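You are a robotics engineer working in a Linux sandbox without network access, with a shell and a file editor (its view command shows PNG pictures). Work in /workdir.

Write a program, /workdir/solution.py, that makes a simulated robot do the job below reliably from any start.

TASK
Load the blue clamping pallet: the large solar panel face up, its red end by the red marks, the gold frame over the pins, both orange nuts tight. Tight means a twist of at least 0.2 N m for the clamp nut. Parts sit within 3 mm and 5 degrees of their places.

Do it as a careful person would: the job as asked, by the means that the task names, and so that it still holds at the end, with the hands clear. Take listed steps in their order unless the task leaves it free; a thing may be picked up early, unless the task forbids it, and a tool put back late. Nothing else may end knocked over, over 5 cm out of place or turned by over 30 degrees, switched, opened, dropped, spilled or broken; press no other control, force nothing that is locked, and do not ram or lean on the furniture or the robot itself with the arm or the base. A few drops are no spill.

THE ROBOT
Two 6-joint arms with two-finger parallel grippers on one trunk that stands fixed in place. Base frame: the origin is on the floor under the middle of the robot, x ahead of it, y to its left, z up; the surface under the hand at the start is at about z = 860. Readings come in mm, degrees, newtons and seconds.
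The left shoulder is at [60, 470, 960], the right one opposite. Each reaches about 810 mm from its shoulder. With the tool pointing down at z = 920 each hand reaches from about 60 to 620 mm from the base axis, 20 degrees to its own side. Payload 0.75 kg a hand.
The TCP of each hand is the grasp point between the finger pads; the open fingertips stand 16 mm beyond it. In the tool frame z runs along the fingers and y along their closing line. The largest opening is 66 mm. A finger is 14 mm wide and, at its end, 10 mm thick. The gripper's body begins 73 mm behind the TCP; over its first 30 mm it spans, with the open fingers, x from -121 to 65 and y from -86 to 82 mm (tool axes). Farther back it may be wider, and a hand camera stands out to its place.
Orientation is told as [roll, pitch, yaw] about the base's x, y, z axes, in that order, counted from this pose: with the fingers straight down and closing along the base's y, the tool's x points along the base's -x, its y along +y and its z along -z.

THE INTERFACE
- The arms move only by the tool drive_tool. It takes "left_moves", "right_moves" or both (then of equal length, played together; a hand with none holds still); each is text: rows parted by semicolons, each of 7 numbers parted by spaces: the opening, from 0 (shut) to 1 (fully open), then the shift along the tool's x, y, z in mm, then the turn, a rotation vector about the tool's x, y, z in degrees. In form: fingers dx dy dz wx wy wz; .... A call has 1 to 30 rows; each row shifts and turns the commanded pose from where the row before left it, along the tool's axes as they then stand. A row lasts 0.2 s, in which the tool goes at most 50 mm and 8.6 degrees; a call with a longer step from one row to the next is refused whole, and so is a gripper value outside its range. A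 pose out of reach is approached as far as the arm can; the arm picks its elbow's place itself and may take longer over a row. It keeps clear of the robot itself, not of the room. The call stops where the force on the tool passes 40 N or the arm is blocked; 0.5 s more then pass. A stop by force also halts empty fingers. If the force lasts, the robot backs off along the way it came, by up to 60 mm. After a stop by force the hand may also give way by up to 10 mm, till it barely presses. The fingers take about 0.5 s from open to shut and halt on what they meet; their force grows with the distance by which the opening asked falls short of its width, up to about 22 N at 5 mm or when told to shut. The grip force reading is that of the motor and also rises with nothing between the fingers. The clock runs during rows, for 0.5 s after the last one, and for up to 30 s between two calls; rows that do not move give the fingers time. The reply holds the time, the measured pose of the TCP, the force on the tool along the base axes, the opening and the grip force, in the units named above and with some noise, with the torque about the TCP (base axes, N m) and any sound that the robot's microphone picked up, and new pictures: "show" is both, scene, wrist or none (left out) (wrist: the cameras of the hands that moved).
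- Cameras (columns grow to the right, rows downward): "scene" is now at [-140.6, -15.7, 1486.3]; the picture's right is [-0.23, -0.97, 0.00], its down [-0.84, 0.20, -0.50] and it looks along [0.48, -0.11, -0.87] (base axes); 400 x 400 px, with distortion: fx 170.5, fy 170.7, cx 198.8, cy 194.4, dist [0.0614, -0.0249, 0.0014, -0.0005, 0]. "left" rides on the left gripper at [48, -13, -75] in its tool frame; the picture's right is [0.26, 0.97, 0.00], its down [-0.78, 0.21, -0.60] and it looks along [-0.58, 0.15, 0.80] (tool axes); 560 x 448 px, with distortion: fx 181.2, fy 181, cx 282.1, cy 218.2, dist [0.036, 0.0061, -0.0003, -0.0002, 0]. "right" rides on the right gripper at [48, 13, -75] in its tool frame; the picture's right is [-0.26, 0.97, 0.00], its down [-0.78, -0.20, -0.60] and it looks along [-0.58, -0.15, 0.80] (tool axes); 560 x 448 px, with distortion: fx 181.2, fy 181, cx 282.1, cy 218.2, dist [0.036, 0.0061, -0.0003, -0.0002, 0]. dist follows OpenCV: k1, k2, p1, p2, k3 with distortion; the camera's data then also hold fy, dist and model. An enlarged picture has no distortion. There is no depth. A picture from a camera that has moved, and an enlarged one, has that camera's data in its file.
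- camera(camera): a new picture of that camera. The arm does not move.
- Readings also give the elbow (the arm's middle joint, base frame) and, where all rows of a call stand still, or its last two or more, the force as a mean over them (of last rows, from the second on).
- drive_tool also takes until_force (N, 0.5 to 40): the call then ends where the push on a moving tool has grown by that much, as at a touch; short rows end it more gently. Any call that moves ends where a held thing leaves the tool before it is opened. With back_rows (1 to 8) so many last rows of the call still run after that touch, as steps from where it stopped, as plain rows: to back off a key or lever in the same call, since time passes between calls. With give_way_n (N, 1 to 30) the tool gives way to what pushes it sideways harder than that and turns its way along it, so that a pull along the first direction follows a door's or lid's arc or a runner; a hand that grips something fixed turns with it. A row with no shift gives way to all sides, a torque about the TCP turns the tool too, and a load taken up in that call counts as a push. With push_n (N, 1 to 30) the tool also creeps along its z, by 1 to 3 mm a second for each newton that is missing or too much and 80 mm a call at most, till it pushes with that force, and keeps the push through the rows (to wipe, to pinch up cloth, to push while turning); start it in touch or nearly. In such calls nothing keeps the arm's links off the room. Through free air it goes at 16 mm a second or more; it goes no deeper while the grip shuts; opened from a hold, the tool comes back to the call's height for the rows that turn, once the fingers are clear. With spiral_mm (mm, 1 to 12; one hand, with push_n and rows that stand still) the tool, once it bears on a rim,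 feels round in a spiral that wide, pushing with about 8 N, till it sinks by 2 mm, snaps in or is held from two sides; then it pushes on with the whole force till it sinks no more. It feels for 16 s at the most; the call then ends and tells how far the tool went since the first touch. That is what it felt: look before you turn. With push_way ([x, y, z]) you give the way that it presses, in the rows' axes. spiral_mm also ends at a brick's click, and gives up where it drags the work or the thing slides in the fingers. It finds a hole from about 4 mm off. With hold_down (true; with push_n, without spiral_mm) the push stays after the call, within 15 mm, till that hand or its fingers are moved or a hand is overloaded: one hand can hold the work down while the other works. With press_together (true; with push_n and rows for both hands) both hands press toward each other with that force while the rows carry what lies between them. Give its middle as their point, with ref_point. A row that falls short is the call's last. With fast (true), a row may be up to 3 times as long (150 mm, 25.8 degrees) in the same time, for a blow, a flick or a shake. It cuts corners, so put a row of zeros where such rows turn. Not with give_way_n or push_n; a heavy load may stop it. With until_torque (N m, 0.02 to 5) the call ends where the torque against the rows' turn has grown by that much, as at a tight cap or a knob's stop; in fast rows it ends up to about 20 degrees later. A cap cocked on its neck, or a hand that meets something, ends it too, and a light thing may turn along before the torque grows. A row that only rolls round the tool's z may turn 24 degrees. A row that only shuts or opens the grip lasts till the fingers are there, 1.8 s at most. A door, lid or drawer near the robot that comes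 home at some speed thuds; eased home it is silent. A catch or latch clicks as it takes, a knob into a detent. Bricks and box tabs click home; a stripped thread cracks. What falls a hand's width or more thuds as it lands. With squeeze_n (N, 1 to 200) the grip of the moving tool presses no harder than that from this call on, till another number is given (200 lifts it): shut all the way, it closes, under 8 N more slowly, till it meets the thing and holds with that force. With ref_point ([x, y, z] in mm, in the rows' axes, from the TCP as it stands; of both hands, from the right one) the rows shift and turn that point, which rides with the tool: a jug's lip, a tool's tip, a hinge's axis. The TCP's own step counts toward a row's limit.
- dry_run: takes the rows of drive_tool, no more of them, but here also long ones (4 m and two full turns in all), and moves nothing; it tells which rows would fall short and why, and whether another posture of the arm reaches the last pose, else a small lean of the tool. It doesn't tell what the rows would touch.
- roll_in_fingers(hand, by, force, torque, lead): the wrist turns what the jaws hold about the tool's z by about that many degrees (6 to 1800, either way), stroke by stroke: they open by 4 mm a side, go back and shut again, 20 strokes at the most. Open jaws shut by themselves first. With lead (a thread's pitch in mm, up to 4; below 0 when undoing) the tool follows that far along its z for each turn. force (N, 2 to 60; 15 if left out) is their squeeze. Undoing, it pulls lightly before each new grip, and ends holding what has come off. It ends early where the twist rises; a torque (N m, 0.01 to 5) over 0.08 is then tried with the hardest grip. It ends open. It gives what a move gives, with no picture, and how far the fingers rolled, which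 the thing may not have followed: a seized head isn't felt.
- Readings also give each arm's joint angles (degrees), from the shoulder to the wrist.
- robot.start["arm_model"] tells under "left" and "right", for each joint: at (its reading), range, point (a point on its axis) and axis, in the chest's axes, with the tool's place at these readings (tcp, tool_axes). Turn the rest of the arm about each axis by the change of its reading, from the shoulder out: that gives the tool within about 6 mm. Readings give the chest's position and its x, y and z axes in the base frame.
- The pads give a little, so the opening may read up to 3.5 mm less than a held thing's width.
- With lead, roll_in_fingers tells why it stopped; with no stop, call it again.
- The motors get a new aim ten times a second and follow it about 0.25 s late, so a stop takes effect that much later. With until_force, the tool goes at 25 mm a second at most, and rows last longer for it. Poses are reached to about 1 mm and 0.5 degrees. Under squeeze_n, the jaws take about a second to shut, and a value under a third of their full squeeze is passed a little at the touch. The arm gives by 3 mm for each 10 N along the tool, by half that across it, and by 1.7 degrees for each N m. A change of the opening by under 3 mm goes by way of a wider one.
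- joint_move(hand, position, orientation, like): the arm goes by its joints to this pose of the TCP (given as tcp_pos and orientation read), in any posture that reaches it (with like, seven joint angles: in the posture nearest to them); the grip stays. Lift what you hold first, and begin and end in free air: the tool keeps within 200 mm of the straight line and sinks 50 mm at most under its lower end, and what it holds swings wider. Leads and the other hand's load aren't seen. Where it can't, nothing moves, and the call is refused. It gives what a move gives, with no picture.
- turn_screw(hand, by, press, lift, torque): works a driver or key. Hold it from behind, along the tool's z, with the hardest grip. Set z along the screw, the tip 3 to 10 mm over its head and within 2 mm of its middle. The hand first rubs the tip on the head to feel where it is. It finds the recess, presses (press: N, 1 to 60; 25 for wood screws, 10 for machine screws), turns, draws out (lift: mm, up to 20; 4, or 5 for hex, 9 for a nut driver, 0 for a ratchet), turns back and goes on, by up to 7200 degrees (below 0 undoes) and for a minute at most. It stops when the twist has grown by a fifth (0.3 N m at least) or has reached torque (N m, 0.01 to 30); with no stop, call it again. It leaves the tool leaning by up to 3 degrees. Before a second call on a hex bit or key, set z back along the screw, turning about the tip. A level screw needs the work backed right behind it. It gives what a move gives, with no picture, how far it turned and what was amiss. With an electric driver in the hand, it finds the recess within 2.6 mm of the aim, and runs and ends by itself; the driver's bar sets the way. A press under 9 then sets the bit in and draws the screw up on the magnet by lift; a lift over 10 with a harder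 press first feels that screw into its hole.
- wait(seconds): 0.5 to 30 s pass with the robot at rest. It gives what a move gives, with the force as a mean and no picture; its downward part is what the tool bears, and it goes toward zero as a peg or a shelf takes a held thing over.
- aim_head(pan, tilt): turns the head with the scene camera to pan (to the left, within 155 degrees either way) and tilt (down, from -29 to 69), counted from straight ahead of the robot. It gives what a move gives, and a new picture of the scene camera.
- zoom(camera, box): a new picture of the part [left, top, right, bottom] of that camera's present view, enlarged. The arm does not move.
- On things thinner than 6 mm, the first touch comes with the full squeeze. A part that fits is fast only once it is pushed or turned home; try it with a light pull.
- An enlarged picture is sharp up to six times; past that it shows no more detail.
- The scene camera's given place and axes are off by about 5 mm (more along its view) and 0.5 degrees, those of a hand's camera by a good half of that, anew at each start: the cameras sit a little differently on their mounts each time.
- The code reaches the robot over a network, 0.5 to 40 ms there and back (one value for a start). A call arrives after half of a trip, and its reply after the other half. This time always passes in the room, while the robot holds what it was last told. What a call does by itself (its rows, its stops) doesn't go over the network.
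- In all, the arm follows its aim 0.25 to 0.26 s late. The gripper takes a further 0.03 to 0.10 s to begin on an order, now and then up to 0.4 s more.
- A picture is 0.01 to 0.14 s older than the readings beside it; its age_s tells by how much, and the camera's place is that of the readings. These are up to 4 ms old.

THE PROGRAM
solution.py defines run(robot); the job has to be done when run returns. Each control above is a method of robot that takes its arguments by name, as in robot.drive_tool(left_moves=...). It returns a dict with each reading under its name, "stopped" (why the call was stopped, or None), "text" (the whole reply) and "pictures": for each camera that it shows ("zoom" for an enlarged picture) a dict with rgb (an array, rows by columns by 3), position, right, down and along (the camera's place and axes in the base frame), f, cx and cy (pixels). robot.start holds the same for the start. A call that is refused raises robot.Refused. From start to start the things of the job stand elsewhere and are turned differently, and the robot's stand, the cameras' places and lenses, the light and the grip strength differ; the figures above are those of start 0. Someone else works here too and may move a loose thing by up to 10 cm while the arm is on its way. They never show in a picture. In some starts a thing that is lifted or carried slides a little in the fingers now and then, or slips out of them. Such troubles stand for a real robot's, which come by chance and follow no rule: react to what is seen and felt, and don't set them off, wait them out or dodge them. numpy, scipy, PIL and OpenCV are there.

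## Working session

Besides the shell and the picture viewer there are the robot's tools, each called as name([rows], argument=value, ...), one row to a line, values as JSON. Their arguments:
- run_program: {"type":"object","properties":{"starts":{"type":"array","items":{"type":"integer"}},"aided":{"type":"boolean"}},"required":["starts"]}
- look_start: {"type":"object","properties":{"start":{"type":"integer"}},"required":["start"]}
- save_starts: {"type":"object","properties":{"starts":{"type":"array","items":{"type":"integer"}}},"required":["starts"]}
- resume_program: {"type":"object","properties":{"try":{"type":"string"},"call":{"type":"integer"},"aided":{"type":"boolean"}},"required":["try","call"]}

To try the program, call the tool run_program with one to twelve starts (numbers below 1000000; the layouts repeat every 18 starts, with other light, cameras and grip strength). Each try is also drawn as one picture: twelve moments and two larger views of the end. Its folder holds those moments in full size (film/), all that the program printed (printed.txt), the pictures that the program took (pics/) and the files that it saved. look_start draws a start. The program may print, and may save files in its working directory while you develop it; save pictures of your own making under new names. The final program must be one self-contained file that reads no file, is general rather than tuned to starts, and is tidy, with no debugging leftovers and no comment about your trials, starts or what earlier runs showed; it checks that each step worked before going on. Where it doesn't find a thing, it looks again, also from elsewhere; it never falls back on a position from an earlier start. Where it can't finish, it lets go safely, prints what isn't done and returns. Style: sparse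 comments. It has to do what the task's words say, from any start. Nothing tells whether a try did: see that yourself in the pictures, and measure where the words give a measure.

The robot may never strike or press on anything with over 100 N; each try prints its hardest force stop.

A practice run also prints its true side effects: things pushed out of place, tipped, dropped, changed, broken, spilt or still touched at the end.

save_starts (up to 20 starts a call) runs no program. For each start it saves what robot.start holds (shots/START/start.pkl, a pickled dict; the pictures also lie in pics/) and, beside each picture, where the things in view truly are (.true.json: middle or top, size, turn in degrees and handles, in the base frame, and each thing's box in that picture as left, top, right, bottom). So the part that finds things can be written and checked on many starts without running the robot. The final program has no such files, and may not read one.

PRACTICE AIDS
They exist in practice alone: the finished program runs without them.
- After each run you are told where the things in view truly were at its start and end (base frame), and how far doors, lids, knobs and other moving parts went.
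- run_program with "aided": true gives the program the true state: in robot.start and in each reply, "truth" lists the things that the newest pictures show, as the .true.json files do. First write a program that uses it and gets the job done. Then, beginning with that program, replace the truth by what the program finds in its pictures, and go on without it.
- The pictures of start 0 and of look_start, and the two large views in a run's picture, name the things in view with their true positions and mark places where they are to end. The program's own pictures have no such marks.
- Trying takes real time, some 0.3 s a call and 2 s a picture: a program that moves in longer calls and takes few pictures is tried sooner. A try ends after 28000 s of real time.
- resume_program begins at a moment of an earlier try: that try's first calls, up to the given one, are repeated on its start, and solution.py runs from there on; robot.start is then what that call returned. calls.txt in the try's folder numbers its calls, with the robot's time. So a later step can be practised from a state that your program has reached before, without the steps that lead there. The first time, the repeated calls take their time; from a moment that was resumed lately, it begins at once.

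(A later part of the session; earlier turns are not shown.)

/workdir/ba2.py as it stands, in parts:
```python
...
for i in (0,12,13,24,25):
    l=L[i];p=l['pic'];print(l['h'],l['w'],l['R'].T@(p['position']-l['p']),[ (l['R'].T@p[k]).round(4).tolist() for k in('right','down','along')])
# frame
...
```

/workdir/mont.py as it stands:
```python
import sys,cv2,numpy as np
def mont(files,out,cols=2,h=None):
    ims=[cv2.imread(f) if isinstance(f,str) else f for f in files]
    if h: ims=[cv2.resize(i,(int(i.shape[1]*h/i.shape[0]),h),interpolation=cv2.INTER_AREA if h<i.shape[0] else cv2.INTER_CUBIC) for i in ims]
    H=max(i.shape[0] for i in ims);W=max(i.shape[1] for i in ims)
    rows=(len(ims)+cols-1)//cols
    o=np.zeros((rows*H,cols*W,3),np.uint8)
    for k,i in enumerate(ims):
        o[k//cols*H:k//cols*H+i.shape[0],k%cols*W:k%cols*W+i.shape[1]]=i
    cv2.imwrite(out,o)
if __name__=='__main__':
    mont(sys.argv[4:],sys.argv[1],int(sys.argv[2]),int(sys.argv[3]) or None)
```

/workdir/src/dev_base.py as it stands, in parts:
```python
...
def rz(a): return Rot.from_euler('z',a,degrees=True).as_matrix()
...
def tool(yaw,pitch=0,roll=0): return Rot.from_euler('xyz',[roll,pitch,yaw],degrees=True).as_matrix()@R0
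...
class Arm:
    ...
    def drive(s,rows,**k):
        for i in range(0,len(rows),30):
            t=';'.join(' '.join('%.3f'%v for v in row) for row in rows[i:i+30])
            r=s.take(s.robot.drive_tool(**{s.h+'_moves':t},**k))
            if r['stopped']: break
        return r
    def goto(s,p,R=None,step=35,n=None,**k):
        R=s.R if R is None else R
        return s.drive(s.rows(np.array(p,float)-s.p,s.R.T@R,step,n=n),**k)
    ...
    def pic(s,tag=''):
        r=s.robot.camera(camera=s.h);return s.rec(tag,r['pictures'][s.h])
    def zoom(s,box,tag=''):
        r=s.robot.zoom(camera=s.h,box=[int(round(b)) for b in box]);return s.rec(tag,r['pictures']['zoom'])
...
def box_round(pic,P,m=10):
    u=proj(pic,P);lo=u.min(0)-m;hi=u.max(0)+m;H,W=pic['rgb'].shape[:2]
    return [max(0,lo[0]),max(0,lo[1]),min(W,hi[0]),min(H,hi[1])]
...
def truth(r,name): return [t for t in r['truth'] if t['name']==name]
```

View /workdir/tmp/m.png

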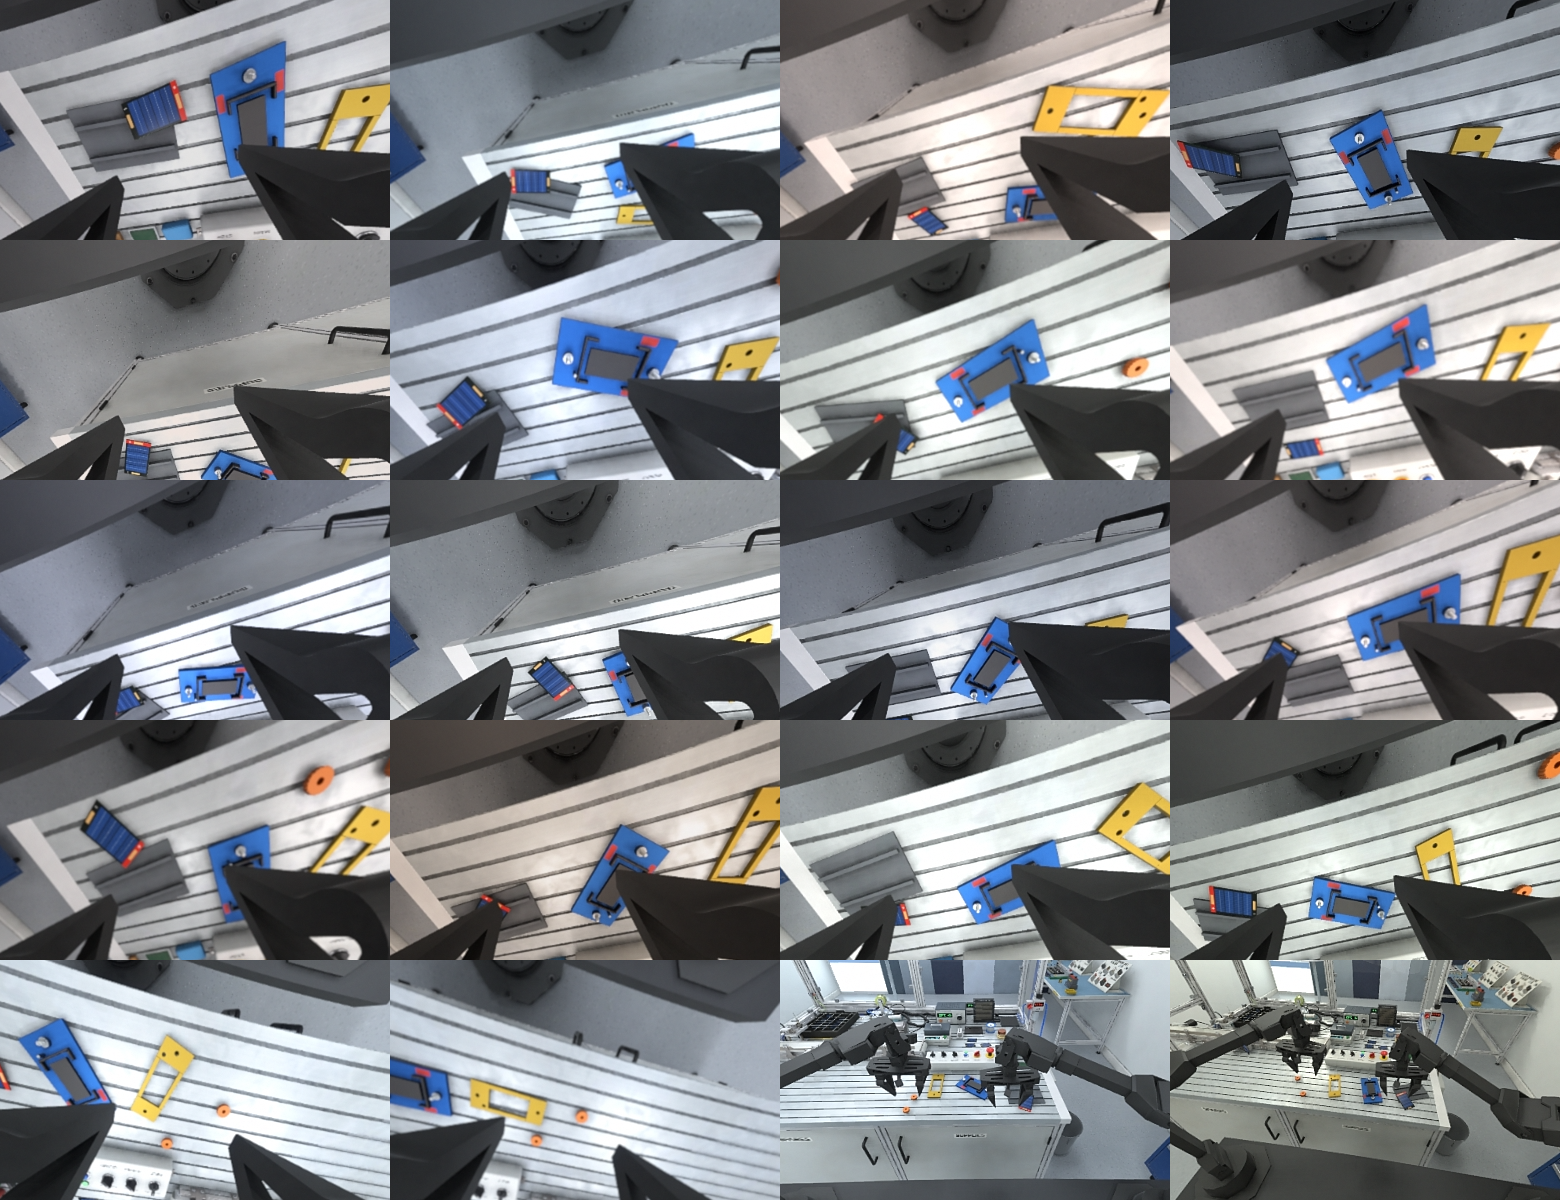

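```bash
cd /workdir && cat > src/a_geom.py <<'E'
"""Load the clamping pallet: solar panel, clamp frame, two nuts."""
import itertools

import cv2
import numpy as np
from scipy.spatial.transform import Rotation

TABLE = 860.0
TIP = 16.0
OPENING = 66.0
SIDE = {"left": 1, "right": -1}
DOWN = np.diag([-1.0, 1.0, -1.0])


class Trouble(Exception):
    pass


# ---------------------------------------------------------------- geometry

def turn(vec):
    return Rotation.from_rotvec(vec, degrees=True).as_matrix()


def rotvec(R):
    return Rotation.from_matrix(R[:3, :3]).as_rotvec(degrees=True)


def pose(p=(0, 0, 0), R=None):
    T = np.eye(4)
    T[:3, 3] = p
    if R is not None:
        T[:3, :3] = R
    return T


def flat(x, y, z, yaw=0.0):
    return pose((x, y, z), turn((0, 0, yaw)))


def twist(v):
    return pose(v[:3], turn(v[3:]))


def untwist(T):
    return np.r_[T[:3, 3], rotvec(T)]


def inv(T):
    return pose(-T[:3, :3].T @ T[:3, 3], T[:3, :3].T)


def carry(T, points):
    return np.asarray(points, float) @ T[:3, :3].T + T[:3, 3]


def shifted(T, by):
    return pose(T[:3, 3] + by, T[:3, :3])


def yaw_of(T):
    return np.degrees(np.arctan2(T[1, 0], T[0, 0]))


def tilt_of(T):
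    return np.degrees(np.arccos(np.clip(T[2, 2], -1, 1)))


def wrap(angle):
    return (angle + 180) % 360 - 180


def unit(v):
    return v / np.maximum(np.linalg.norm(v, axis=-1, keepdims=True), 1e-9)


def corners(box):
    return np.array(list(itertools.product(box[0:2], box[2:4], box[4:6])), float)

E
cat > src/b_vision.py <<'E'

# ---------------------------------------------------------------- shapes of the parts

BLUE, RED, GOLD, ORANGE, COPPER, DARK, OTHER, UNSURE = range(8)


class Shape:
    """Coloured boxes (x0, x1, y0, y1, z0, z1, colour), with z = 0 at the part's underside."""

    def __init__(self, boxes, colours, level):
        self.boxes = np.array(boxes, float)
        self.colours = colours
        self.level = level
        self.corners = np.vstack([corners(b) for b in self.boxes])
        points, ways = [], []
        for box in self.boxes[self.boxes[:, 6] != UNSURE]:
            c = corners(box)
            for a, b in itertools.combinations(c, 2):
                length = np.linalg.norm(b - a)
                if np.count_nonzero(b - a) == 1 and length > 4:
                    steps = np.linspace(1.2, length - 1.2, int(length / 1.5))
                    points += [a + (b - a) * s / length for s in steps]
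                    ways += [(b - a) / length] * len(steps)
        self.points, self.ways = np.array(points), np.array(ways)

    def colour_along(self, eye, rays):
        rays = np.where(np.abs(rays) < 1e-9, 1e-9, rays)[:, None]
        eye = np.atleast_2d(eye)[:, None]
        a, b = (self.boxes[:, 0:6:2] - eye) / rays, (self.boxes[:, 1:6:2] - eye) / rays
        enter, leave = np.minimum(a, b).max(2), np.maximum(a, b).min(2)
        enter[enter > leave] = np.inf
        return np.where(np.isfinite(enter.min(1)), self.boxes[enter.argmin(1), 6], OTHER).astype(int)

    def outline(self, eye):
        """Edge points seen from the eye, each with its direction into a known colour, and that colour."""
        rays = self.points - eye
        across = unit(np.cross(unit(rays), self.ways))
        seen = [self.colour_along(eye, rays + across * s) for s in (-1.0, -0.004, 0.004, 1.0)]
        edge = (seen[0] == seen[1]) & (seen[2] == seen[3]) & (seen[1] != seen[2])
        edge &= (seen[1] != UNSURE) & (seen[2] != UNSURE)
        first, second = np.isin(seen[1], self.colours), np.isin(seen[2], self.colours)
        keep = edge & (first | second)
        first &= ~second | (seen[1] < seen[2])
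        inward = np.where(first[:, None], -across, across)
        return self.points[keep], self.ways[keep], inward[keep], np.where(first, seen[1], seen[2])[keep]

    def plan(self, points):
        eyes = np.c_[points, np.full(len(points), 100.0)]
        return self.colour_along(eyes, np.tile([0, 0, -1.0], (len(points), 1)))


class Disc:
    """An upright knurled cylinder with a bore."""

    colours = (ORANGE,)

    def __init__(self, radius, height):
        self.radius, self.level = radius, height
        self.boxes = np.array([(-radius, radius, -radius, radius, 0, height, ORANGE)])
        a = np.radians(np.arange(0, 360, 2.5))
        self.ring = np.c_[np.cos(a), np.sin(a), 0 * a]
        self.corners = np.vstack([self.ring[::9] * radius + (0, 0, z) for z in (0, height)])

    def outline(self, eye):
        near = self.ring @ eye > self.radius
        points = self.ring * self.radius + np.outer(~near, (0, 0, self.level))
        ways = np.cross((0, 0, 1), self.ring)
        across = unit(np.cross(points - eye, ways))
        inward = across * np.sign((across * ((0, 0, self.level / 2) - points)).sum(1))[:, None]
        return points, ways, inward, np.full(len(points), ORANGE)

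    def plan(self, points):
        return np.where(np.linalg.norm(points, axis=1) < self.radius + 1, ORANGE, OTHER)


def mirrored(box, x=True, y=True):
    return [(*sorted((box[0] * i, box[1] * i)), *sorted((box[2] * j, box[3] * j)), *box[4:])
            for i in ((1, -1) if x else (1,)) for j in ((1, -1) if y else (1,))]


STUD_X, STUD_TOP, PAD_TOP, COLLAR_TOP = 61.4, 36.0, 18.0, 20.0
KEY = (48.2, 18.0)
PALLET_BOXES = (
    [(-78, 78, -42.5, 42.5, 0, 10, BLUE), (-34, 34, -17, 17, 10, PAD_TOP, OTHER), (44.5, 52, 14, 22, 10, 28, UNSURE)]
    + mirrored((-52.5, -30.3, 31.3, 40.9, 10, 10.1, RED), x=False)
    + mirrored((41, 44, -29, 29, 10, 19, OTHER), y=False) + mirrored((26, 44, 26, 29, 10, 19, OTHER))
    + mirrored((40.5, 44.5, -29.5, 29.5, 18, 21, UNSURE), y=False) + mirrored((25.5, 44.5, 25.5, 29.5, 18, 21, UNSURE))
    + mirrored((53, 70, -8.5, 8.5, 10, 21, UNSURE), y=False) + mirrored((57.5, 65.5, -4, 4, 20, 37, UNSURE), y=False))
PANEL_COVER = [(-43, 43, -28, 28, 17, 23, UNSURE)]
FRAME_COVER = [(-75.5, 75.5, -29.5, 29.5, 20, 30, UNSURE)]
NUT_COVER = mirrored((48, 75, -13.5, 13.5, 29, 48, UNSURE), y=False)
PALLET = Shape(PALLET_BOXES, (BLUE, RED), 10)
PALLET_WITH_PANEL = Shape(PALLET_BOXES + PANEL_COVER, (BLUE, RED), 10)
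PALLET_WITH_FRAME = Shape(PALLET_BOXES + FRAME_COVER + NUT_COVER, (BLUE, RED), 10)
FRAME_BOXES = mirrored((39.75, 74, -28, 28, 0, 8, GOLD), y=False) + mirrored((-39.75, 39.75, 20.5, 28, 0, 8, GOLD), x=False)
FRAME = Shape(FRAME_BOXES, (GOLD,), 8)
PANEL = Shape([(-40, 40, -25, 25, 0, 3, OTHER), (-31.6, 31.6, -22.4, 22.4, 3, 3.01, BLUE), (-40, -32.2, -25, 25, 3, 3.01, RED),
               (33.7, 38.8, -9.2, 9.2, 3, 3.02, COPPER), (-38.8, -33.7, -9.2, 9.2, 3, 3.02, COPPER)], (BLUE, RED, COPPER), 3)
NUT = Disc(12.3, 14.0)

# One finger, from the middle of its tip's inner edge: across, outward, along the tool.
FINGER_TIP = np.array([(5.1, 0, 0), (-5.1, 0, 0), (5.1, 1.4, 0), (-14.1, 2.5, -30), (11.2, 2.5, -30), (11.2, 14.5, -30)])
FINGER_HULLS = [np.vstack([FINGER_TIP, [(-20, 4, -47), (15, 4, -44), (15, 20, -44), (-20, 20, -47)]]),
                np.array([(x, y, z) for y in (3, 23) for x, z in ((15, -41), (22, -45), (26, -52), (23, -64), (-25, -64), (-20, -45))]),
                corners((-25, 21, 3, 24, -80, -62))]


# ---------------------------------------------------------------- pictures

def camera_pose(pic):
    axes = np.c_[pic["right"], pic["down"], pic["along"]]
    return pose(pic["position"], Rotation.from_matrix(axes).as_matrix())


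class View:
    """A picture with its colour masks; `at` is the camera's pose in the frame that things are sought in."""

    def __init__(self, pic, at):
        self.pic, self.at = pic, at
        self.rgb = pic["rgb"].astype(np.float32)
        few = self.rgb[::4, ::4].reshape(-1, 3)
        grey = few[(few.max(1) < 1.45 * few.min(1)) & (few.max(1) < 245) & (few.min(1) > 50)]
        if len(grey) > 200:
            self.rgb /= np.median(grey / grey.mean(1, keepdims=True), 0)
        r, g, b = np.log(cv2.GaussianBlur(self.rgb, (0, 0), 0.7) + 12).transpose(2, 0, 1)
        u, v = r - g, g - b
        light = self.rgb.mean(2)
        self.masks = {BLUE: (u + v < -0.42) & (v < -0.1), RED: (u > 0.55) & (v < 0.3), GOLD: (u < 0.36) & (v > 0.5),
                      ORANGE: (u > 0.3) & (v > 0.28), COPPER: (u < 0.45) & (u + v > 0.35) & (v > 0.2),
                      DARK: light < 0.5 * np.percentile(light, 90)}
        self.hidden = np.zeros(light.shape, np.uint8)

    def project(self, points):
        return project(self.pic, carry(inv(self.at), points))

    def hide(self, points, margin=3):
        uv = np.clip(self.project(points), -5000, 5000)
        hull = cv2.convexHull(np.round(uv).astype(np.int32))
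        cv2.fillConvexPoly(self.hidden, hull, 1)
        cv2.polylines(self.hidden, [hull], True, 1, 2 * int(margin))

    def sample(self, image, uv, outside=0.0):
        uv = uv.astype(np.float32)
        return cv2.remap(np.asarray(image, np.float32), uv[..., 0], uv[..., 1], cv2.INTER_LINEAR,
                         borderMode=cv2.BORDER_CONSTANT, borderValue=outside)

    def colour_at(self, points):
        uv = self.project(points)[None]
        seen = self.sample(self.hidden, uv, 1.0)[0] == 0
        return self.sample(self.rgb, uv)[0][seen]

    def edges(self, uv, inward, colours, reach):
        """How far along `inward` the colour begins, to a fraction of a pixel; nan where no edge shows."""
        steps = np.arange(-reach - 3, reach + 4.0)
        line = uv[:, None] + inward[:, None] * steps[:, None]
        inside = np.zeros(line.shape[:2])
        for colour in set(colours):
            inside[colours == colour] = self.sample(self.masks[colour], line[colours == colour])
        inside[self.sample(self.hidden, line, 1.0) > 0] = np.nan
        n = len(steps) - 6
        rise = sum(inside[:, 3 + k:3 + k + n] - inside[:, 3 - k:3 - k + n] for k in (1, 2, 3)) / 3
        rise = np.nan_to_num(rise, nan=-1.0) - 0.3 * np.abs(steps[3:-3]) / (reach + 1)
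        offset = steps[3:-3][rise.argmax(1)]
        found = rise.max(1) > 0.45
        span = np.linspace(-3, 3, 13)
        for _ in range(2):
            rgb = self.sample(self.rgb, uv[:, None] + inward[:, None] * (offset[:, None] + span)[..., None])
            first, change = rgb[:, :2].mean(1), rgb[:, -2:].mean(1) - rgb[:, :2].mean(1)
            share = np.einsum("nkc,nc->nk", rgb - first[:, None], change) / ((change ** 2).sum(1, keepdims=True) + 1)
            offset = offset + np.clip(3.25 - 0.5 * np.clip(share, 0, 1).sum(1), -2, 2)
        return np.where(found & (np.linalg.norm(change, axis=1) > 20), offset, np.nan)


def project(pic, points):
    xy = points[..., :2] / np.maximum(points[..., 2:], 1.0)
    if pic.get("dist") is not None:
        r2 = np.minimum((xy ** 2).sum(-1, keepdims=True), 4.0)
        xy = xy * (1 + pic["dist"][0] * r2 + pic["dist"][1] * r2 ** 2)
    return xy * (pic["f"], pic.get("fy", pic["f"])) + (pic["cx"], pic["cy"])


def match_edges(view, shape, T, reach):
    points, ways, inward, colours = shape.outline(carry(inv(T), view.at[:3, 3]))
    uv = view.project(carry(T, points))
    normal = unit(view.project(carry(T, points + 0.2 * ways)) - uv)[:, ::-1] * (1, -1)
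    normal *= np.sign(((view.project(carry(T, points + 0.2 * inward)) - uv) * normal).sum(1))[:, None]
    seen = view.sample(view.hidden, uv[:, None] + normal[:, None] * [[-3], [3]], 1.0).max(1) == 0
    if not seen.any():
        return points[seen], uv[seen], normal[seen], np.zeros(0)
    points, uv, normal = points[seen], uv[seen], normal[seen]
    offset = view.edges(uv, normal, colours[seen], reach)
    return points, uv + normal * offset[:, None], normal, offset


class Fit:
    """The pose of a shape whose outline lies best on the pictures' edges."""

    def __init__(self, views, shape, guess, doubt=(15, 15, 15, 6, 6, 8), reaches=(20, 12, 6, 3, 3)):
        T, stiffness = guess, np.diag(1 / np.square(doubt, dtype=float))
        self.T, self.count, self.share, self.spread = guess, 0, 0.0, np.array(doubt, float)
        for reach in reaches:
            matches = [(view, *match_edges(view, shape, T, reach)[:3]) for view in views]

            def misses(at):
                return np.concatenate([((v.project(carry(at, p)) - uv) * n).sum(1) for v, p, uv, n in matches])

            if np.isfinite(misses(T)).sum() < 12:
                return
            for width in (1.0, 0.6, 0.35, 0.25):
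                miss = misses(T)
                found = np.isfinite(miss)
                slope = np.stack([(misses(T @ twist(0.01 * e)) - miss)[found] / 0.01 for e in np.eye(6)], 1)
                weight = 1 / (1 + (miss[found] / max(0.6, reach * width * 0.6)) ** 2) ** 2 / max(2.0, reach ** 2 / 4)
                normal = slope.T @ (slope * weight[:, None]) + stiffness
                pull = slope.T @ (weight * miss[found]) + stiffness @ untwist(inv(guess) @ T)
                T = T @ twist(-np.linalg.solve(normal, pull))
        good = np.abs(np.nan_to_num(misses(T), nan=9.0)) < max(1.2, views[0].pic["f"] / 250)
        self.T, self.count, self.share = T, int(good.sum()), float(good.mean())
        self.spread = np.sqrt(np.diag(np.linalg.inv(normal)))


def search(views, shape, area, level, yaws=range(0, 360, 5), count=1, cell=2.0):
    """Best places (score, pose) of a shape lying at `level` within area (x0, x1, y0, y1), by its colours."""
    half = int((np.linalg.norm(shape.corners[:, :2], axis=1).max() + 10) / cell)
    xs, ys = (np.arange(area[k] - half * cell, area[k + 1] + half * cell + 1, cell) for k in (0, 2))
    ground = np.stack(np.meshgrid(xs, ys, [level + shape.level], indexing="ij"), -1)[:, :, 0]
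    seen, maps = 0, dict.fromkeys(shape.colours, 0)
    for view in views:
        uv = view.project(ground)
        clear = 1 - view.sample(view.hidden, uv, 1.0)
        seen = seen + clear
        for colour in maps:
            maps[colour] = maps[colour] + clear * view.sample(view.masks[colour], uv)
    grid = np.stack(np.meshgrid(*[np.arange(-half, half + 1) * cell] * 2, indexing="ij"), -1)
    plan = shape.plan(grid.reshape(-1, 2)).reshape(grid.shape[:2])
    best = np.full((len(xs) - 2 * half, len(ys) - 2 * half), -9.0)
    best_yaw = np.zeros_like(best)
    layers = []
    for colour, weight in zip(shape.colours, np.array([1.0, 0.4, 0.15]) / sum([1.0, 0.4, 0.15][:len(maps)])):
        body = (plan == colour).astype(np.float32)
        rim = cv2.dilate(body, np.ones((9, 9))) * (1 - cv2.dilate(body, np.ones((3, 3)))) * (plan != UNSURE)
        has = maps[colour] / np.maximum(seen, 1)
        layers += [(has, (1.3 * body - rim) * weight / body.sum()), (np.minimum(seen, 1), -0.3 * body * weight / body.sum())]
    for yaw in yaws:
        spin = cv2.getRotationMatrix2D((half, half), float(yaw), 1.0)
        score = sum(cv2.matchTemplate(np.float32(image), cv2.warpAffine(np.float32(kernel), spin, kernel.shape), cv2.TM_CCORR)
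                    for image, kernel in layers)
        best_yaw[score > best] = yaw
        best = np.maximum(best, score)
    places = []
    for _ in range(count):
        i, j = np.unravel_index(best.argmax(), best.shape)
        places.append((best[i, j], flat(xs[i + half], ys[j + half], level, best_yaw[i, j])))
        gap = int(min(half, 20 / cell))
        best[max(0, i - gap):i + gap + 1, max(0, j - gap):j + gap + 1] = -9
    return places


def finger_points(points, side, width):
    return (points + (0, width / 2, TIP)) * (1, side, 1)


class FingerTips:
    """The outlines of both fingertips as the hand's own camera sees them, in the tool frame."""

    def __init__(self, width):
        rows = []
        for side in (1, -1):
            c = finger_points(FINGER_TIP, side, width)
            for a, b, first, last, n in ((0, 1, 0.15, 0.85, 24), (1, 3, 0.05, 0.8, 30), (2, 5, 0.05, 0.8, 30)):
                rows += [(c[a] + (c[b] - c[a]) * s, unit(c[b] - c[a]), c.mean(0)) for s in np.linspace(first, last, n)]
        self.points, self.ways, self.middles = np.array(rows).transpose(1, 0, 2)

    def outline(self, eye):
        across = unit(np.cross(self.points - eye, self.ways))
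        inward = across * np.sign((across * (self.middles - self.points)).sum(1))[:, None]
        return self.points, self.ways, inward, np.full(len(inward), DARK)


def nominal_mount(hand):
    along = unit(np.array([-0.5772, 0.1535 * SIDE[hand], 0.802]))
    right = unit(np.cross(along, (0, 0, 1)))
    return pose((48, -12.75 * SIDE[hand], -75), np.c_[right, np.cross(along, right), along])

E
cat > dv.py <<'E'
import pickle,json,sys,time,glob
exec(open('/workdir/src/a_geom.py').read()+open('/workdir/src/b_vision.py').read())
from mont import mont
np.set_printoptions(precision=2,suppress=True,linewidth=200)
def draw(view,items,scale=1):
    im=np.clip(view.rgb[...,::-1],0,255).astype(np.uint8).copy()
    im[view.hidden>0]=(im[view.hidden>0]*.7+np.array([60,0,60])).astype(np.uint8)
    if scale!=1: im=cv2.resize(im,None,fx=scale,fy=scale,interpolation=cv2.INTER_CUBIC)
    for shape,T in items:
        p,uv,n,off=match_edges(view,shape,T,3)
        for q,o in zip(view.project(carry(T,p)),off):
            cv2.circle(im,tuple(int(round(v)) for v in (q+.5)*scale-.5),1,(0,255,0) if abs(o)<1.2 else (0,255,255) if np.isfinite(o) else (0,0,255),-1)
    return im
def hide_fingers(v,tool,w):
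    for s in(1,-1):
        for h in FINGER_HULLS: v.hide(carry(tool,finger_points(h,s,w)),2+v.pic['f']/120)
E
cat > t1.py <<'E'
exec(open('dv.py').read())
L=pickle.load(open('runs/006_start0/log.pkl','rb'));ims=[];M={}
for i in (1,3,5,13,15):
    l=L[i];v=View(l['pic'],nominal_mount(l['h']))
    f=Fit([v],FingerTips(l['w']),np.eye(4),(4,4,4,.2,.2,.2),(40,25,12,6,3,3))
    print(l['h'],l['w'],untwist(inv(f.T)@nominal_mount(l['h'])@inv(nominal_mount(l['h'])))[3:],(inv(f.T)@nominal_mount(l['h']))[:3,3],f.count,f.share,f.spread)
    if i in(1,13): M[l['h']]=inv(f.T)@nominal_mount(l['h']);ims.append(draw(v,[(FingerTips(l['w']),f.T)]))
for i in (0,6):
    l=L[i];v=View(l['pic'],M[l['h']]);hide_fingers(v,np.eye(4),l['w']);ims.append(draw(v,[]))
L=pickle.load(open('runs/005_start0/log.pkl','rb'))
for i in (0,1,4,5,8,9,12,13,16,17,20,21,24,25,26,27,29,30,31,33):
    l=L[i];tool=camera_pose(l['pic'])@inv(nominal_mount(l['h']));v=View(l['pic'],tool@M[l['h']]);hide_fingers(v,tool,l['w'])
    sh,c=(PALLET,(358,-75)) if i<24 else (FRAME,(420,52)) if i<30 else (NUT,(450,145))
    t=time.time();w=100 if i<30 else 25
    sc,T=search([v],sh,(c[0]-w,c[0]+w,c[1]-w,c[1]+w),TABLE)[0];t1=time.time()
    f=Fit([v],sh,T,*([(15,15,15,2,2,.1)] if sh is NUT else []))
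    print(i,round(sc,2),T[:2,3],round(yaw_of(T)),untwist(f.T),f.count,round(f.share,2),f.spread,round(t1-t,2),round(time.time()-t1,2))
    if i in(9,17,21,25,33): ims.append(draw(v,[(sh,f.T)]))
mont(ims,'tmp/m.png',3)
E
python3 t1.py
```

```text
right 66.1 [-0.03 -0.04  0.06] [ 45.92   9.68 -73.64] 97 0.5950920245398773 [0.08 0.1  0.24 0.18 0.18 0.16]
right 50.0 [-0.06 -0.05  0.09] [ 45.83   9.65 -73.55] 122 0.7261904761904762 [0.08 0.07 0.17 0.16 0.18 0.15]
right 32.9 [-0.12 -0.03  0.13] [ 45.66   9.57 -73.36] 142 0.8452380952380952 [0.09 0.06 0.23 0.16 0.18 0.14]
left 65.7 [-0.03 -0.06  0.09] [ 41.77 -16.41 -77.87] 152 0.9212121212121213 [0.06 0.07 0.15 0.16 0.18 0.1 ]
left 49.9 [ 0.03 -0.05  0.08] [ 41.87 -16.37 -78.16] 156 0.9285714285714286 [0.07 0.06 0.18 0.16 0.17 0.11]
0 0.54 [362. -65.] 5 [360.95 -65.31 857.61   1.49  -0.86   5.16] 387 0.9 [0.09 0.1  0.33 0.49 0.44 0.14] 0.14 0.09
1 0.54 [362. -65.] 5 [360.94 -65.2  857.7    1.48  -0.78   5.21] 414 1.0 [0.05 0.05 0.16 0.23 0.2  0.07] 0.14 0.09
4 0.62 [362. -71.] 5 [361.63 -71.01 857.79   1.04  -0.83   4.91] 407 0.78 [0.23 0.1  0.3  0.46 0.3  0.12] 0.13 0.1
5 0.64 [360. -71.] 5 [361.32 -70.92 857.7    1.44  -0.73   4.97] 487 0.92 [0.09 0.04 0.13 0.23 0.11 0.06] 0.13 0.09
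8 0.79 [356. -65.] 5 [355.43 -65.21 857.47   1.4   -0.53   5.14] 464 0.87 [0.1  0.08 0.2  0.37 0.27 0.1 ] 0.14 0.1
9 0.82 [356. -65.] 5 [355.22 -65.02 857.43   1.55  -0.63   5.14] 535 0.93 [0.06 0.04 0.12 0.22 0.16 0.05] 0.13 0.1
12 0.39 [360. -65.] 5 [359.47 -64.82 860.07   0.93  -0.84   5.08] 326 0.81 [0.17 0.45 0.55 0.47 0.43 0.33] 0.14 0.09
13 0.42 [360. -65.] 5 [359.23 -64.46 860.03   0.6   -0.94   5.04] 414 0.98 [0.07 0.19 0.22 0.19 0.18 0.15] 0.13 0.1
16 0.48 [358. -67.] 5 [357.1  -65.53 857.78   0.98  -1.13   5.23] 347 0.69 [0.13 0.2  0.36 0.46 0.36 0.18] 0.13 0.09
17 0.5 [358. -67.] 5 [356.89 -65.58 857.78   0.73  -1.03   5.2 ] 411 0.8 [0.06 0.1  0.17 0.19 0.17 0.09] 0.14 0.09
20 0.62 [358. -73.] 5 [357.61 -71.88 857.17   1.86  -0.56   5.25] 407 0.8 [0.12 0.18 0.36 0.46 0.35 0.17] 0.14 0.09
21 0.63 [358. -73.] 5 [358.01 -72.04 856.48   1.96  -0.83   5.42] 401 0.74 [0.07 0.11 0.22 0.24 0.18 0.1 ] 0.13 0.1
24 0.68 [428.  46.] -5 [426.62  45.75 856.23   0.66  -3.59  -6.42] 301 0.86 [0.24 0.12 0.5  1.68 0.96 0.18] 0.06 0.03
25 0.7 [428.  46.] -5 [426.76  45.94 856.25  -0.28  -3.89  -6.51] 272 0.77 [0.13 0.09 0.25 1.01 0.5  0.09] 0.06 0.03
26 0.83 [424.  44.] 175 [424.96  44.32 856.28  -3.74  -0.97 173.73] 375 0.89 [0.18 0.1  0.39 1.18 0.62 0.13] 0.06 0.03
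27 0.86 [424.  44.] 175 [425.15  44.46 856.28  -3.84  -1.14 173.77] 348 0.82 [0.1  0.06 0.2  0.61 0.32 0.07] 0.06 0.03
29 0.54 [422.  50.] 170 [421.31  48.37 859.07  -3.72  -3.81 173.26] 293 0.92 [0.17 0.34 0.44 0.29 0.4  0.31] 0.06 0.03
30 0.85 [455. 140.] 0 [455.09 140.02 861.29   0.48  -1.39  -0.  ] 144 1.0 [0.18 0.29 1.01 1.33 1.18 0.1 ] 0.01 0.01
31 0.83 [455. 140.] 0 [455.05 140.24 860.66   0.85  -0.21   0.  ] 115 0.8 [0.07 0.13 0.35 0.62 0.52 0.1 ] 0.01 0.01
33 0.93 [453. 144.] 0 [460.9  140.07 854.01   0.62   1.12  -0.  ] 121 0.84 [0.47 0.22 0.47 1.53 1.43 0.1 ] 0.01 0.01
```

View /workdir/tmp/m.png

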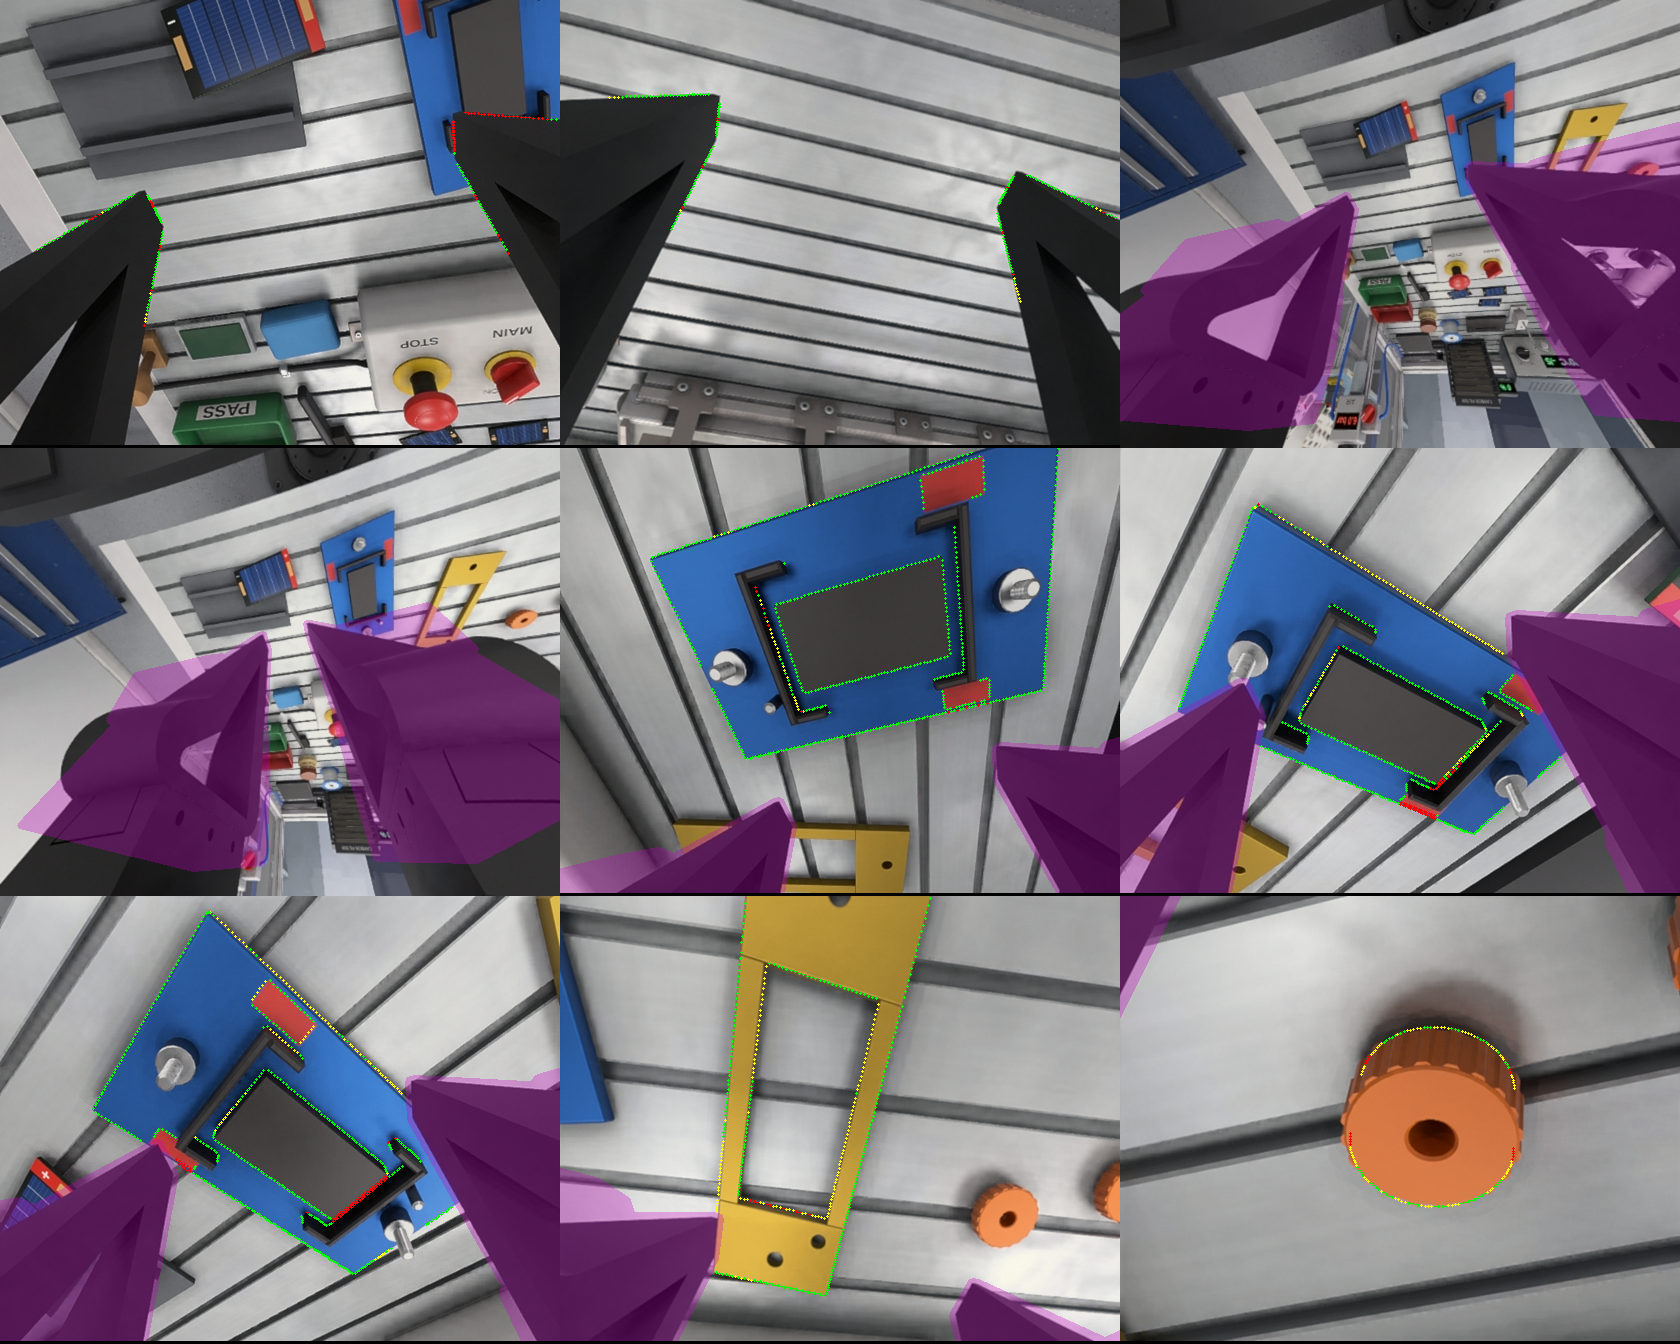

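```bash
cd /workdir && cat > refine.py <<'E'
exec(open('dv.py').read())
from scipy.optimize import least_squares
def refine(data,shape,params):
    ms=[(v,T,*match_edges(v,shape,T,5)) for v,T in data]
    ms=[(v,T,p[np.isfinite(o)],uv[np.isfinite(o)],n[np.isfinite(o)]) for v,T,p,uv,n,o in ms]
    def field(p,ax,val,sym):
        D=np.zeros_like(p);m=np.abs((np.abs(p[:,ax]) if sym else p[:,ax])-val)<.11 if ax==2 else np.abs((np.abs(p[:,ax]) if sym else p[:,ax])-val)<1e-6
        D[m,ax]=np.sign(p[m,ax]) if sym else 1;return D
    F=[np.array([field(m[2],*q) for q in params]) for m in ms]
    n=len(params)
    def res(x):
        return np.concatenate([((v.project(carry(T@twist(x[n+1+6*k:n+7+6*k]),p+np.tensordot(x[:n],F[k],1)))-uv)*nn).sum(1)+x[n] for k,(v,T,p,uv,nn) in enumerate(ms)]+[x[:n]*.3])
    r=least_squares(res,np.zeros(n+1+6*len(ms)),loss='cauchy',f_scale=.5)
    for q,d,c in zip(params,r.x,sum((np.abs(f).sum((1,2)) for f in F))): print(q,'->',round(q[1]+d,2),int(c),end='; ')
    print('bias px',r.x[n],'med',np.median(np.abs(r.fun)))
if __name__=='__main__':
  M={'right':pose((45.8,9.6,-73.5),nominal_mount('right')[:3,:3]),'left':pose((41.8,-16.4,-78),nominal_mount('left')[:3,:3])}
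  L=pickle.load(open('runs/005_start0/log.pkl','rb'))
  def prep(ids,sh,c):
    D=[]
    for i in ids:
        l=L[i];tool=camera_pose(l['pic'])@inv(nominal_mount(l['h']));v=View(l['pic'],tool@M[l['h']]);hide_fingers(v,tool,l['w'])
        sc,T=search([v],sh,(c[0]-30,c[0]+30,c[1]-30,c[1]+30),TABLE)[0];D.append((v,Fit([v],sh,T).T))
    return D
  refine(prep((1,5,9,13,17,21),PALLET,(358,-75)),PALLET,[(0,34,1),(1,17,1),(2,18,0),(2,0,0),(0,-52.5,0),(0,-30.3,0),(1,31.3,1),(1,40.9,1),(0,41,1),(0,44,1),(1,29,1),(1,26,1),(0,26,1),(1,42.5,1)])
  refine(prep((24,25,26,27,29),FRAME,(420,52)),FRAME,[(0,39.75,1),(1,20.5,1),(2,0,0),(1,28,1)])
E
python3 refine.py
```

```text
(0, 34, 1) -> 34.0 233; (1, 17, 1) -> 17.04 556; (2, 18, 0) -> 17.83 541; (2, 0, 0) -> 0.24 264; (0, -52.5, 0) -> -52.26 41; (0, -30.3, 0) -> -29.99 55; (1, 31.3, 1) -> 31.15 64; (1, 40.9, 1) -> 40.76 75; (0, 41, 1) -> 40.65 203; (0, 44, 1) -> 44.22 82; (1, 29, 1) -> 29.3 141; (1, 26, 1) -> 25.82 102; (0, 26, 1) -> 26.29 51; (1, 42.5, 1) -> 42.32 972; bias px -0.058493846081519967 med 0.1628946928012066
(0, 39.75, 1) -> 40.57 263; (1, 20.5, 1) -> 20.94 527; (2, 0, 0) -> -0.43 804; (1, 28, 1) -> 27.77 846; bias px 0.13358676216928309 med 0.13904504948953572
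```

```bash
cd /workdir && python3 - <<'E'
s=open('src/b_vision.py').read()
s=s.replace("[(-78, 78, -42.5, 42.5, 0, 10, BLUE), (-34, 34, -17, 17, 10, PAD_TOP, OTHER)","[(-77.9, 77.9, -42.35, 42.35, 0.2, 10, BLUE), (-34, 34, -17, 17, 10, 17.85, OTHER)")
s=s.replace("(-52.5, -30.3, 31.3, 40.9, 10, 10.1, RED)","(-52.2, -30, 31.15, 40.8, 10, 10.1, RED)")
s=s.replace("mirrored((41, 44, -29, 29, 10, 19, OTHER), y=False) + mirrored((26, 44, 26, 29, 10, 19, OTHER))","mirrored((40.7, 44.2, -29.3, 29.3, 10, 19, OTHER), y=False) + mirrored((26.3, 44.2, 25.8, 29.3, 10, 19, OTHER))")
s=s.replace("mirrored((40.5, 44.5, -29.5, 29.5, 18, 21, UNSURE), y=False) + mirrored((25.5, 44.5, 25.5, 29.5, 18, 21, UNSURE))","mirrored((40.4, 44.6, -29.7, 29.7, 18, 21, UNSURE), y=False) + mirrored((25.8, 44.6, 25.4, 29.7, 18, 21, UNSURE))")
s=s.replace("mirrored((39.75, 74, -28, 28, 0, 8, GOLD), y=False) + mirrored((-39.75, 39.75, 20.5, 28, 0, 8, GOLD), x=False)","mirrored((40.6, 73.9, -27.85, 27.85, 0, 8, GOLD), y=False) + mirrored((-40.6, 40.6, 20.95, 27.85, 0, 8, GOLD), x=False)")
open('src/b_vision.py','w').write(s)
E
cat > src/z_log.py <<'E'

import pickle as _pk
class _Rec:
    def __init__(s,robot):
        s._r=robot;s.start=robot.start;s.Refused=robot.Refused;s.log=[('start',{},robot.start)]
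    def __getattr__(s,n):
        f=getattr(s._r,n)
        def g(**k):
            r=f(**k);s.log.append((n,k,r));return r
        return g
_run=run
def run(robot):
    rec=_Rec(robot)
    try: _run(rec)
    finally: _pk.dump(rec.log,open('calls.pkl','wb'))
E
cat > src/exp.py <<'E'
def run(robot):
    L=Arm(robot,'left');A=Arm(robot,'right');rng=np.random.default_rng(1)
    c=np.array(truth(robot.start,'clamping pallet')[0]['centre'])
    N=[np.array(t['centre']) for t in truth(robot.start,'clamp nut')]
    A.goto([300,-400,1080],tool(30));L.zoom([170,120,390,295])
    L.goto([*(N[0][:2]-rz(-20)[:2,0]*110),1000],tool(-20));L.goto([*L.p[:2],895],tool(-20,-10))
    pic=L.pic();L.zoom(box_round(pic,[N[0]],45));L.zoom(box_round(pic,[N[0]],30))
    L.goto([*L.p[:2],980])
    for i in range(22):
        yaw=-170+i*11 ;R=tool(yaw,*rng.uniform(-8,8,2))
        p=c+rz(yaw)@[30,0,0]+[*rng.uniform(-30,30,2),0];p[2]=rng.uniform(940,1020)
        L.goto(p,R);L.pic('big')
    L.goto([*(c+rz(-50)@[30,0,0])[:2],960],tool(-50))
    for i in range(70):
        d=rng.normal(size=3)*rng.choice([1,2,5]);w=rng.normal(size=3)*rng.choice([0,0,.7])
        d-=(L.R.T@(L.p-[*(c+rz(-50)@[30,0,0])[:2],960]))*.2
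        L.drive([[1,*d,*w]]+[[1,0,0,0,0,0,0]]*(i%2),show='wrist')
E
cat src/dev_base.py src/exp.py src/z_log.py > solution.py
```

```text
(no output)
```

run_program(starts=[5,6], aided=true)

```text
start 5: the program ran to its end; ended at 95 s after 123 calls; force stops 0; side effects: none; picture: runs/009_start5/film.png
truly, at the start (base frame, mm): clamping pallet middle [332.0, 39.0, 878.0], turned -114.0 degrees; large solar panel middle [338.0, -197.0, 869.0], turned 114.0 degrees; clamp frame middle [425.0, 211.0, 864.0], turned 174.0 degrees; clamp nut middle [287.0, 230.0, 867.0], turned 169.0 degrees; clamp nut middle [333.0, 290.0, 867.0], turned 87.0 degrees; belt switch middle [575.0, 255.0, 924.0], turned to 50.0 degrees (shut 0.0, open 100.0); stopper switch middle [575.0, 200.0, 924.0], turned to 0.0 degrees (shut 0.0, open 90.0); clamp switch middle [575.0, 145.0, 924.0], turned to 0.0 degrees (shut 0.0, open 90.0); ribbed parts board middle [393.0, -202.0, 867.0], turned -78.0 degrees; emergency stop button middle [575.0, -30.0, 939.0], slid to 0.0 (shut 0.0, open 8.0); reset button middle [575.0, 90.0, 917.0], slid to -0.0 (shut 0.0, open 4.0); main switch middle [575.0, 35.0, 923.0], turned to 90.0 degrees (shut 0.0, open 90.0); wiping sponge middle [550.0, -122.0, 871.0]; ink pad middle [553.0, -200.0, 865.0], turned -90.0 degrees; rubber stamp middle [555.0, -262.0, 890.0], turned -2.0 degrees; test button middle [771.0, 215.0, 905.0], slid to -0.0 (shut 0.0, open 4.0)
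truly, at the end (base frame, mm): clamping pallet middle [332.0, 39.0, 878.0], turned -114.0 degrees; large solar panel middle [338.0, -197.0, 869.0], turned 114.0 degrees; clamp frame middle [425.0, 211.0, 864.0], turned 174.0 degrees; clamp nut middle [287.0, 230.0, 867.0], turned 169.0 degrees; clamp nut middle [333.0, 290.0, 867.0], turned 87.0 degrees; main switch middle [575.0, 35.0, 923.0], turned to 90.0 degrees (shut 0.0, open 90.0); emergency stop button middle [575.0, -30.0, 939.0], slid to 0.0 (shut 0.0, open 8.0); ribbed parts board middle [393.0, -202.0, 867.0], turned -78.0 degrees; wiping sponge middle [550.0, -122.0, 871.0]; clamp switch middle [575.0, 145.0, 924.0], turned to 0.0 degrees (shut 0.0, open 90.0); stopper switch middle [575.0, 200.0, 924.0], turned to 0.0 degrees (shut 0.0, open 90.0); ink pad middle [553.0, -200.0, 865.0], turned -90.0 degrees; rubber stamp middle [555.0, -262.0, 890.0], turned -2.0 degrees; antistatic brush middle [692.0, -122.0, 869.0], turned 10.0 degrees; pass bin middle [680.0, -215.0, 877.0], turned -90.0 degrees; cracked solar panel middle [750.0, -20.0, 861.0], turned -70.0 degrees
truly, parts that move: belt switch turns from 0 (shut) to 100 (open) degrees: 50 at the start, 50 to 50 on the way, 50 at the end; stopper switch turns from 0 (shut) to 90 (open) degrees: 0 at the start, 0 to 0 on the way, 0 at the end; clamp switch turns from 0 (shut) to 90 (open) degrees: 0 at the start, 0 to 0 on the way, 0 at the end; emergency stop button slides from 0 (shut) to 8 (open) mm: 0 at the start, 0 to 0 on the way, 0 at the end; reset button slides from 0 (shut) to 4 (open) mm: -0 at the start, -0 to -0 on the way, -0 at the end; main switch turns from 0 (shut) to 90 (open) degrees: 90 at the start, 90 to 90 on the way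, 90 at the end; test button slides from 0 (shut) to 4 (open) mm: -0 at the start, -0 to -0 on the way, -0 at the end

start 6: the program ran to its end; ended at 98 s after 123 calls; force stops 0; side effects: none; picture: runs/009_start6/film.png
truly, at the start (base frame, mm): clamping pallet middle [336.0, 29.0, 878.0], turned 105.0 degrees; large solar panel middle [383.0, -160.0, 875.0], turned 35.0 degrees; clamp frame middle [446.0, 162.0, 864.0], turned 88.0 degrees; clamp nut middle [382.0, 231.0, 867.0], turned 74.0 degrees; clamp nut middle [288.0, 258.0, 867.0], turned 15.0 degrees; ribbed parts board middle [362.0, -202.0, 867.0], turned -101.0 degrees; emergency stop button middle [575.0, -80.0, 939.0], slid to 0.0 (shut 0.0, open 8.0); main switch middle [575.0, -15.0, 923.0], turned to 90.0 degrees (shut 0.0, open 90.0); reset button middle [575.0, 40.0, 917.0], slid to -0.0 (shut 0.0, open 4.0); clamp switch middle [575.0, 95.0, 924.0], turned to 0.0 degrees (shut 0.0, open 90.0); belt switch middle [575.0, 205.0, 924.0], turned to 50.0 degrees (shut 0.0, open 100.0); wiping sponge middle [550.0, -172.0, 871.0]; stopper switch middle [575.0, 150.0, 924.0], turned to 0.0 degrees (shut 0.0, open 90.0); ink pad middle [553.0, -250.0, 865.0], turned -90.0 degrees; rubber stamp middle [555.0, -312.0, 890.0], turned -2.0 degrees
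truly, at the end (base frame, mm): clamping pallet middle [336.0, 29.0, 878.0], turned 105.0 degrees; large solar panel middle [383.0, -160.0, 875.0], turned 35.0 degrees; clamp frame middle [446.0, 162.0, 864.0], turned 88.0 degrees; clamp nut middle [382.0, 231.0, 867.0], turned 74.0 degrees; clamp nut middle [323.0, 301.0, 867.0], turned 12.0 degrees; reset button middle [575.0, 40.0, 917.0], slid to -0.0 (shut 0.0, open 4.0); emergency stop button middle [575.0, -80.0, 939.0], slid to 0.0 (shut 0.0, open 8.0); ribbed parts board middle [362.0, -202.0, 867.0], turned -101.0 degrees; clamp switch middle [575.0, 95.0, 924.0], turned to 0.0 degrees (shut 0.0, open 90.0); stopper switch middle [575.0, 150.0, 924.0], turned to 0.0 degrees (shut 0.0, open 90.0); wiping sponge middle [550.0, -172.0, 871.0]; rubber stamp middle [555.0, -312.0, 890.0], turned -2.0 degrees; ink pad middle [553.0, -250.0, 865.0], turned -90.0 degrees; antistatic brush middle [692.0, -172.0, 869.0], turned 10.0 degrees; solar panel middle [750.0, 20.0, 861.0], turned -82.0 degrees; cracked solar panel middle [750.0, -70.0, 861.0], turned -70.0 degrees
truly, parts that move: emergency stop button slides from 0 (shut) to 8 (open) mm: 0 at the start, 0 to 0 on the way, 0 at the end; main switch turns from 0 (shut) to 90 (open) degrees: 90 at the start, 90 to 90 on the way, 90 at the end; reset button slides from 0 (shut) to 4 (open) mm: -0 at the start, -0 to -0 on the way, -0 at the end; clamp switch turns from 0 (shut) to 90 (open) degrees: 0 at the start, 0 to 0 on the way, 0 at the end; belt switch turns from 0 (shut) to 100 (open) degrees: 50 at the start, 50 to 50 on the way, 50 at the end; stopper switch turns from 0 (shut) to 90 (open) degrees: 0 at the start, 0 to 0 on the way, 0 at the end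; test button slides from 0 (shut) to 4 (open) mm: -0 at the start, -0 to -0 on the way, -0 at the end
```

```bash
cd /workdir; ls runs | tail -2
```

```text
009_start5
009_start6
```

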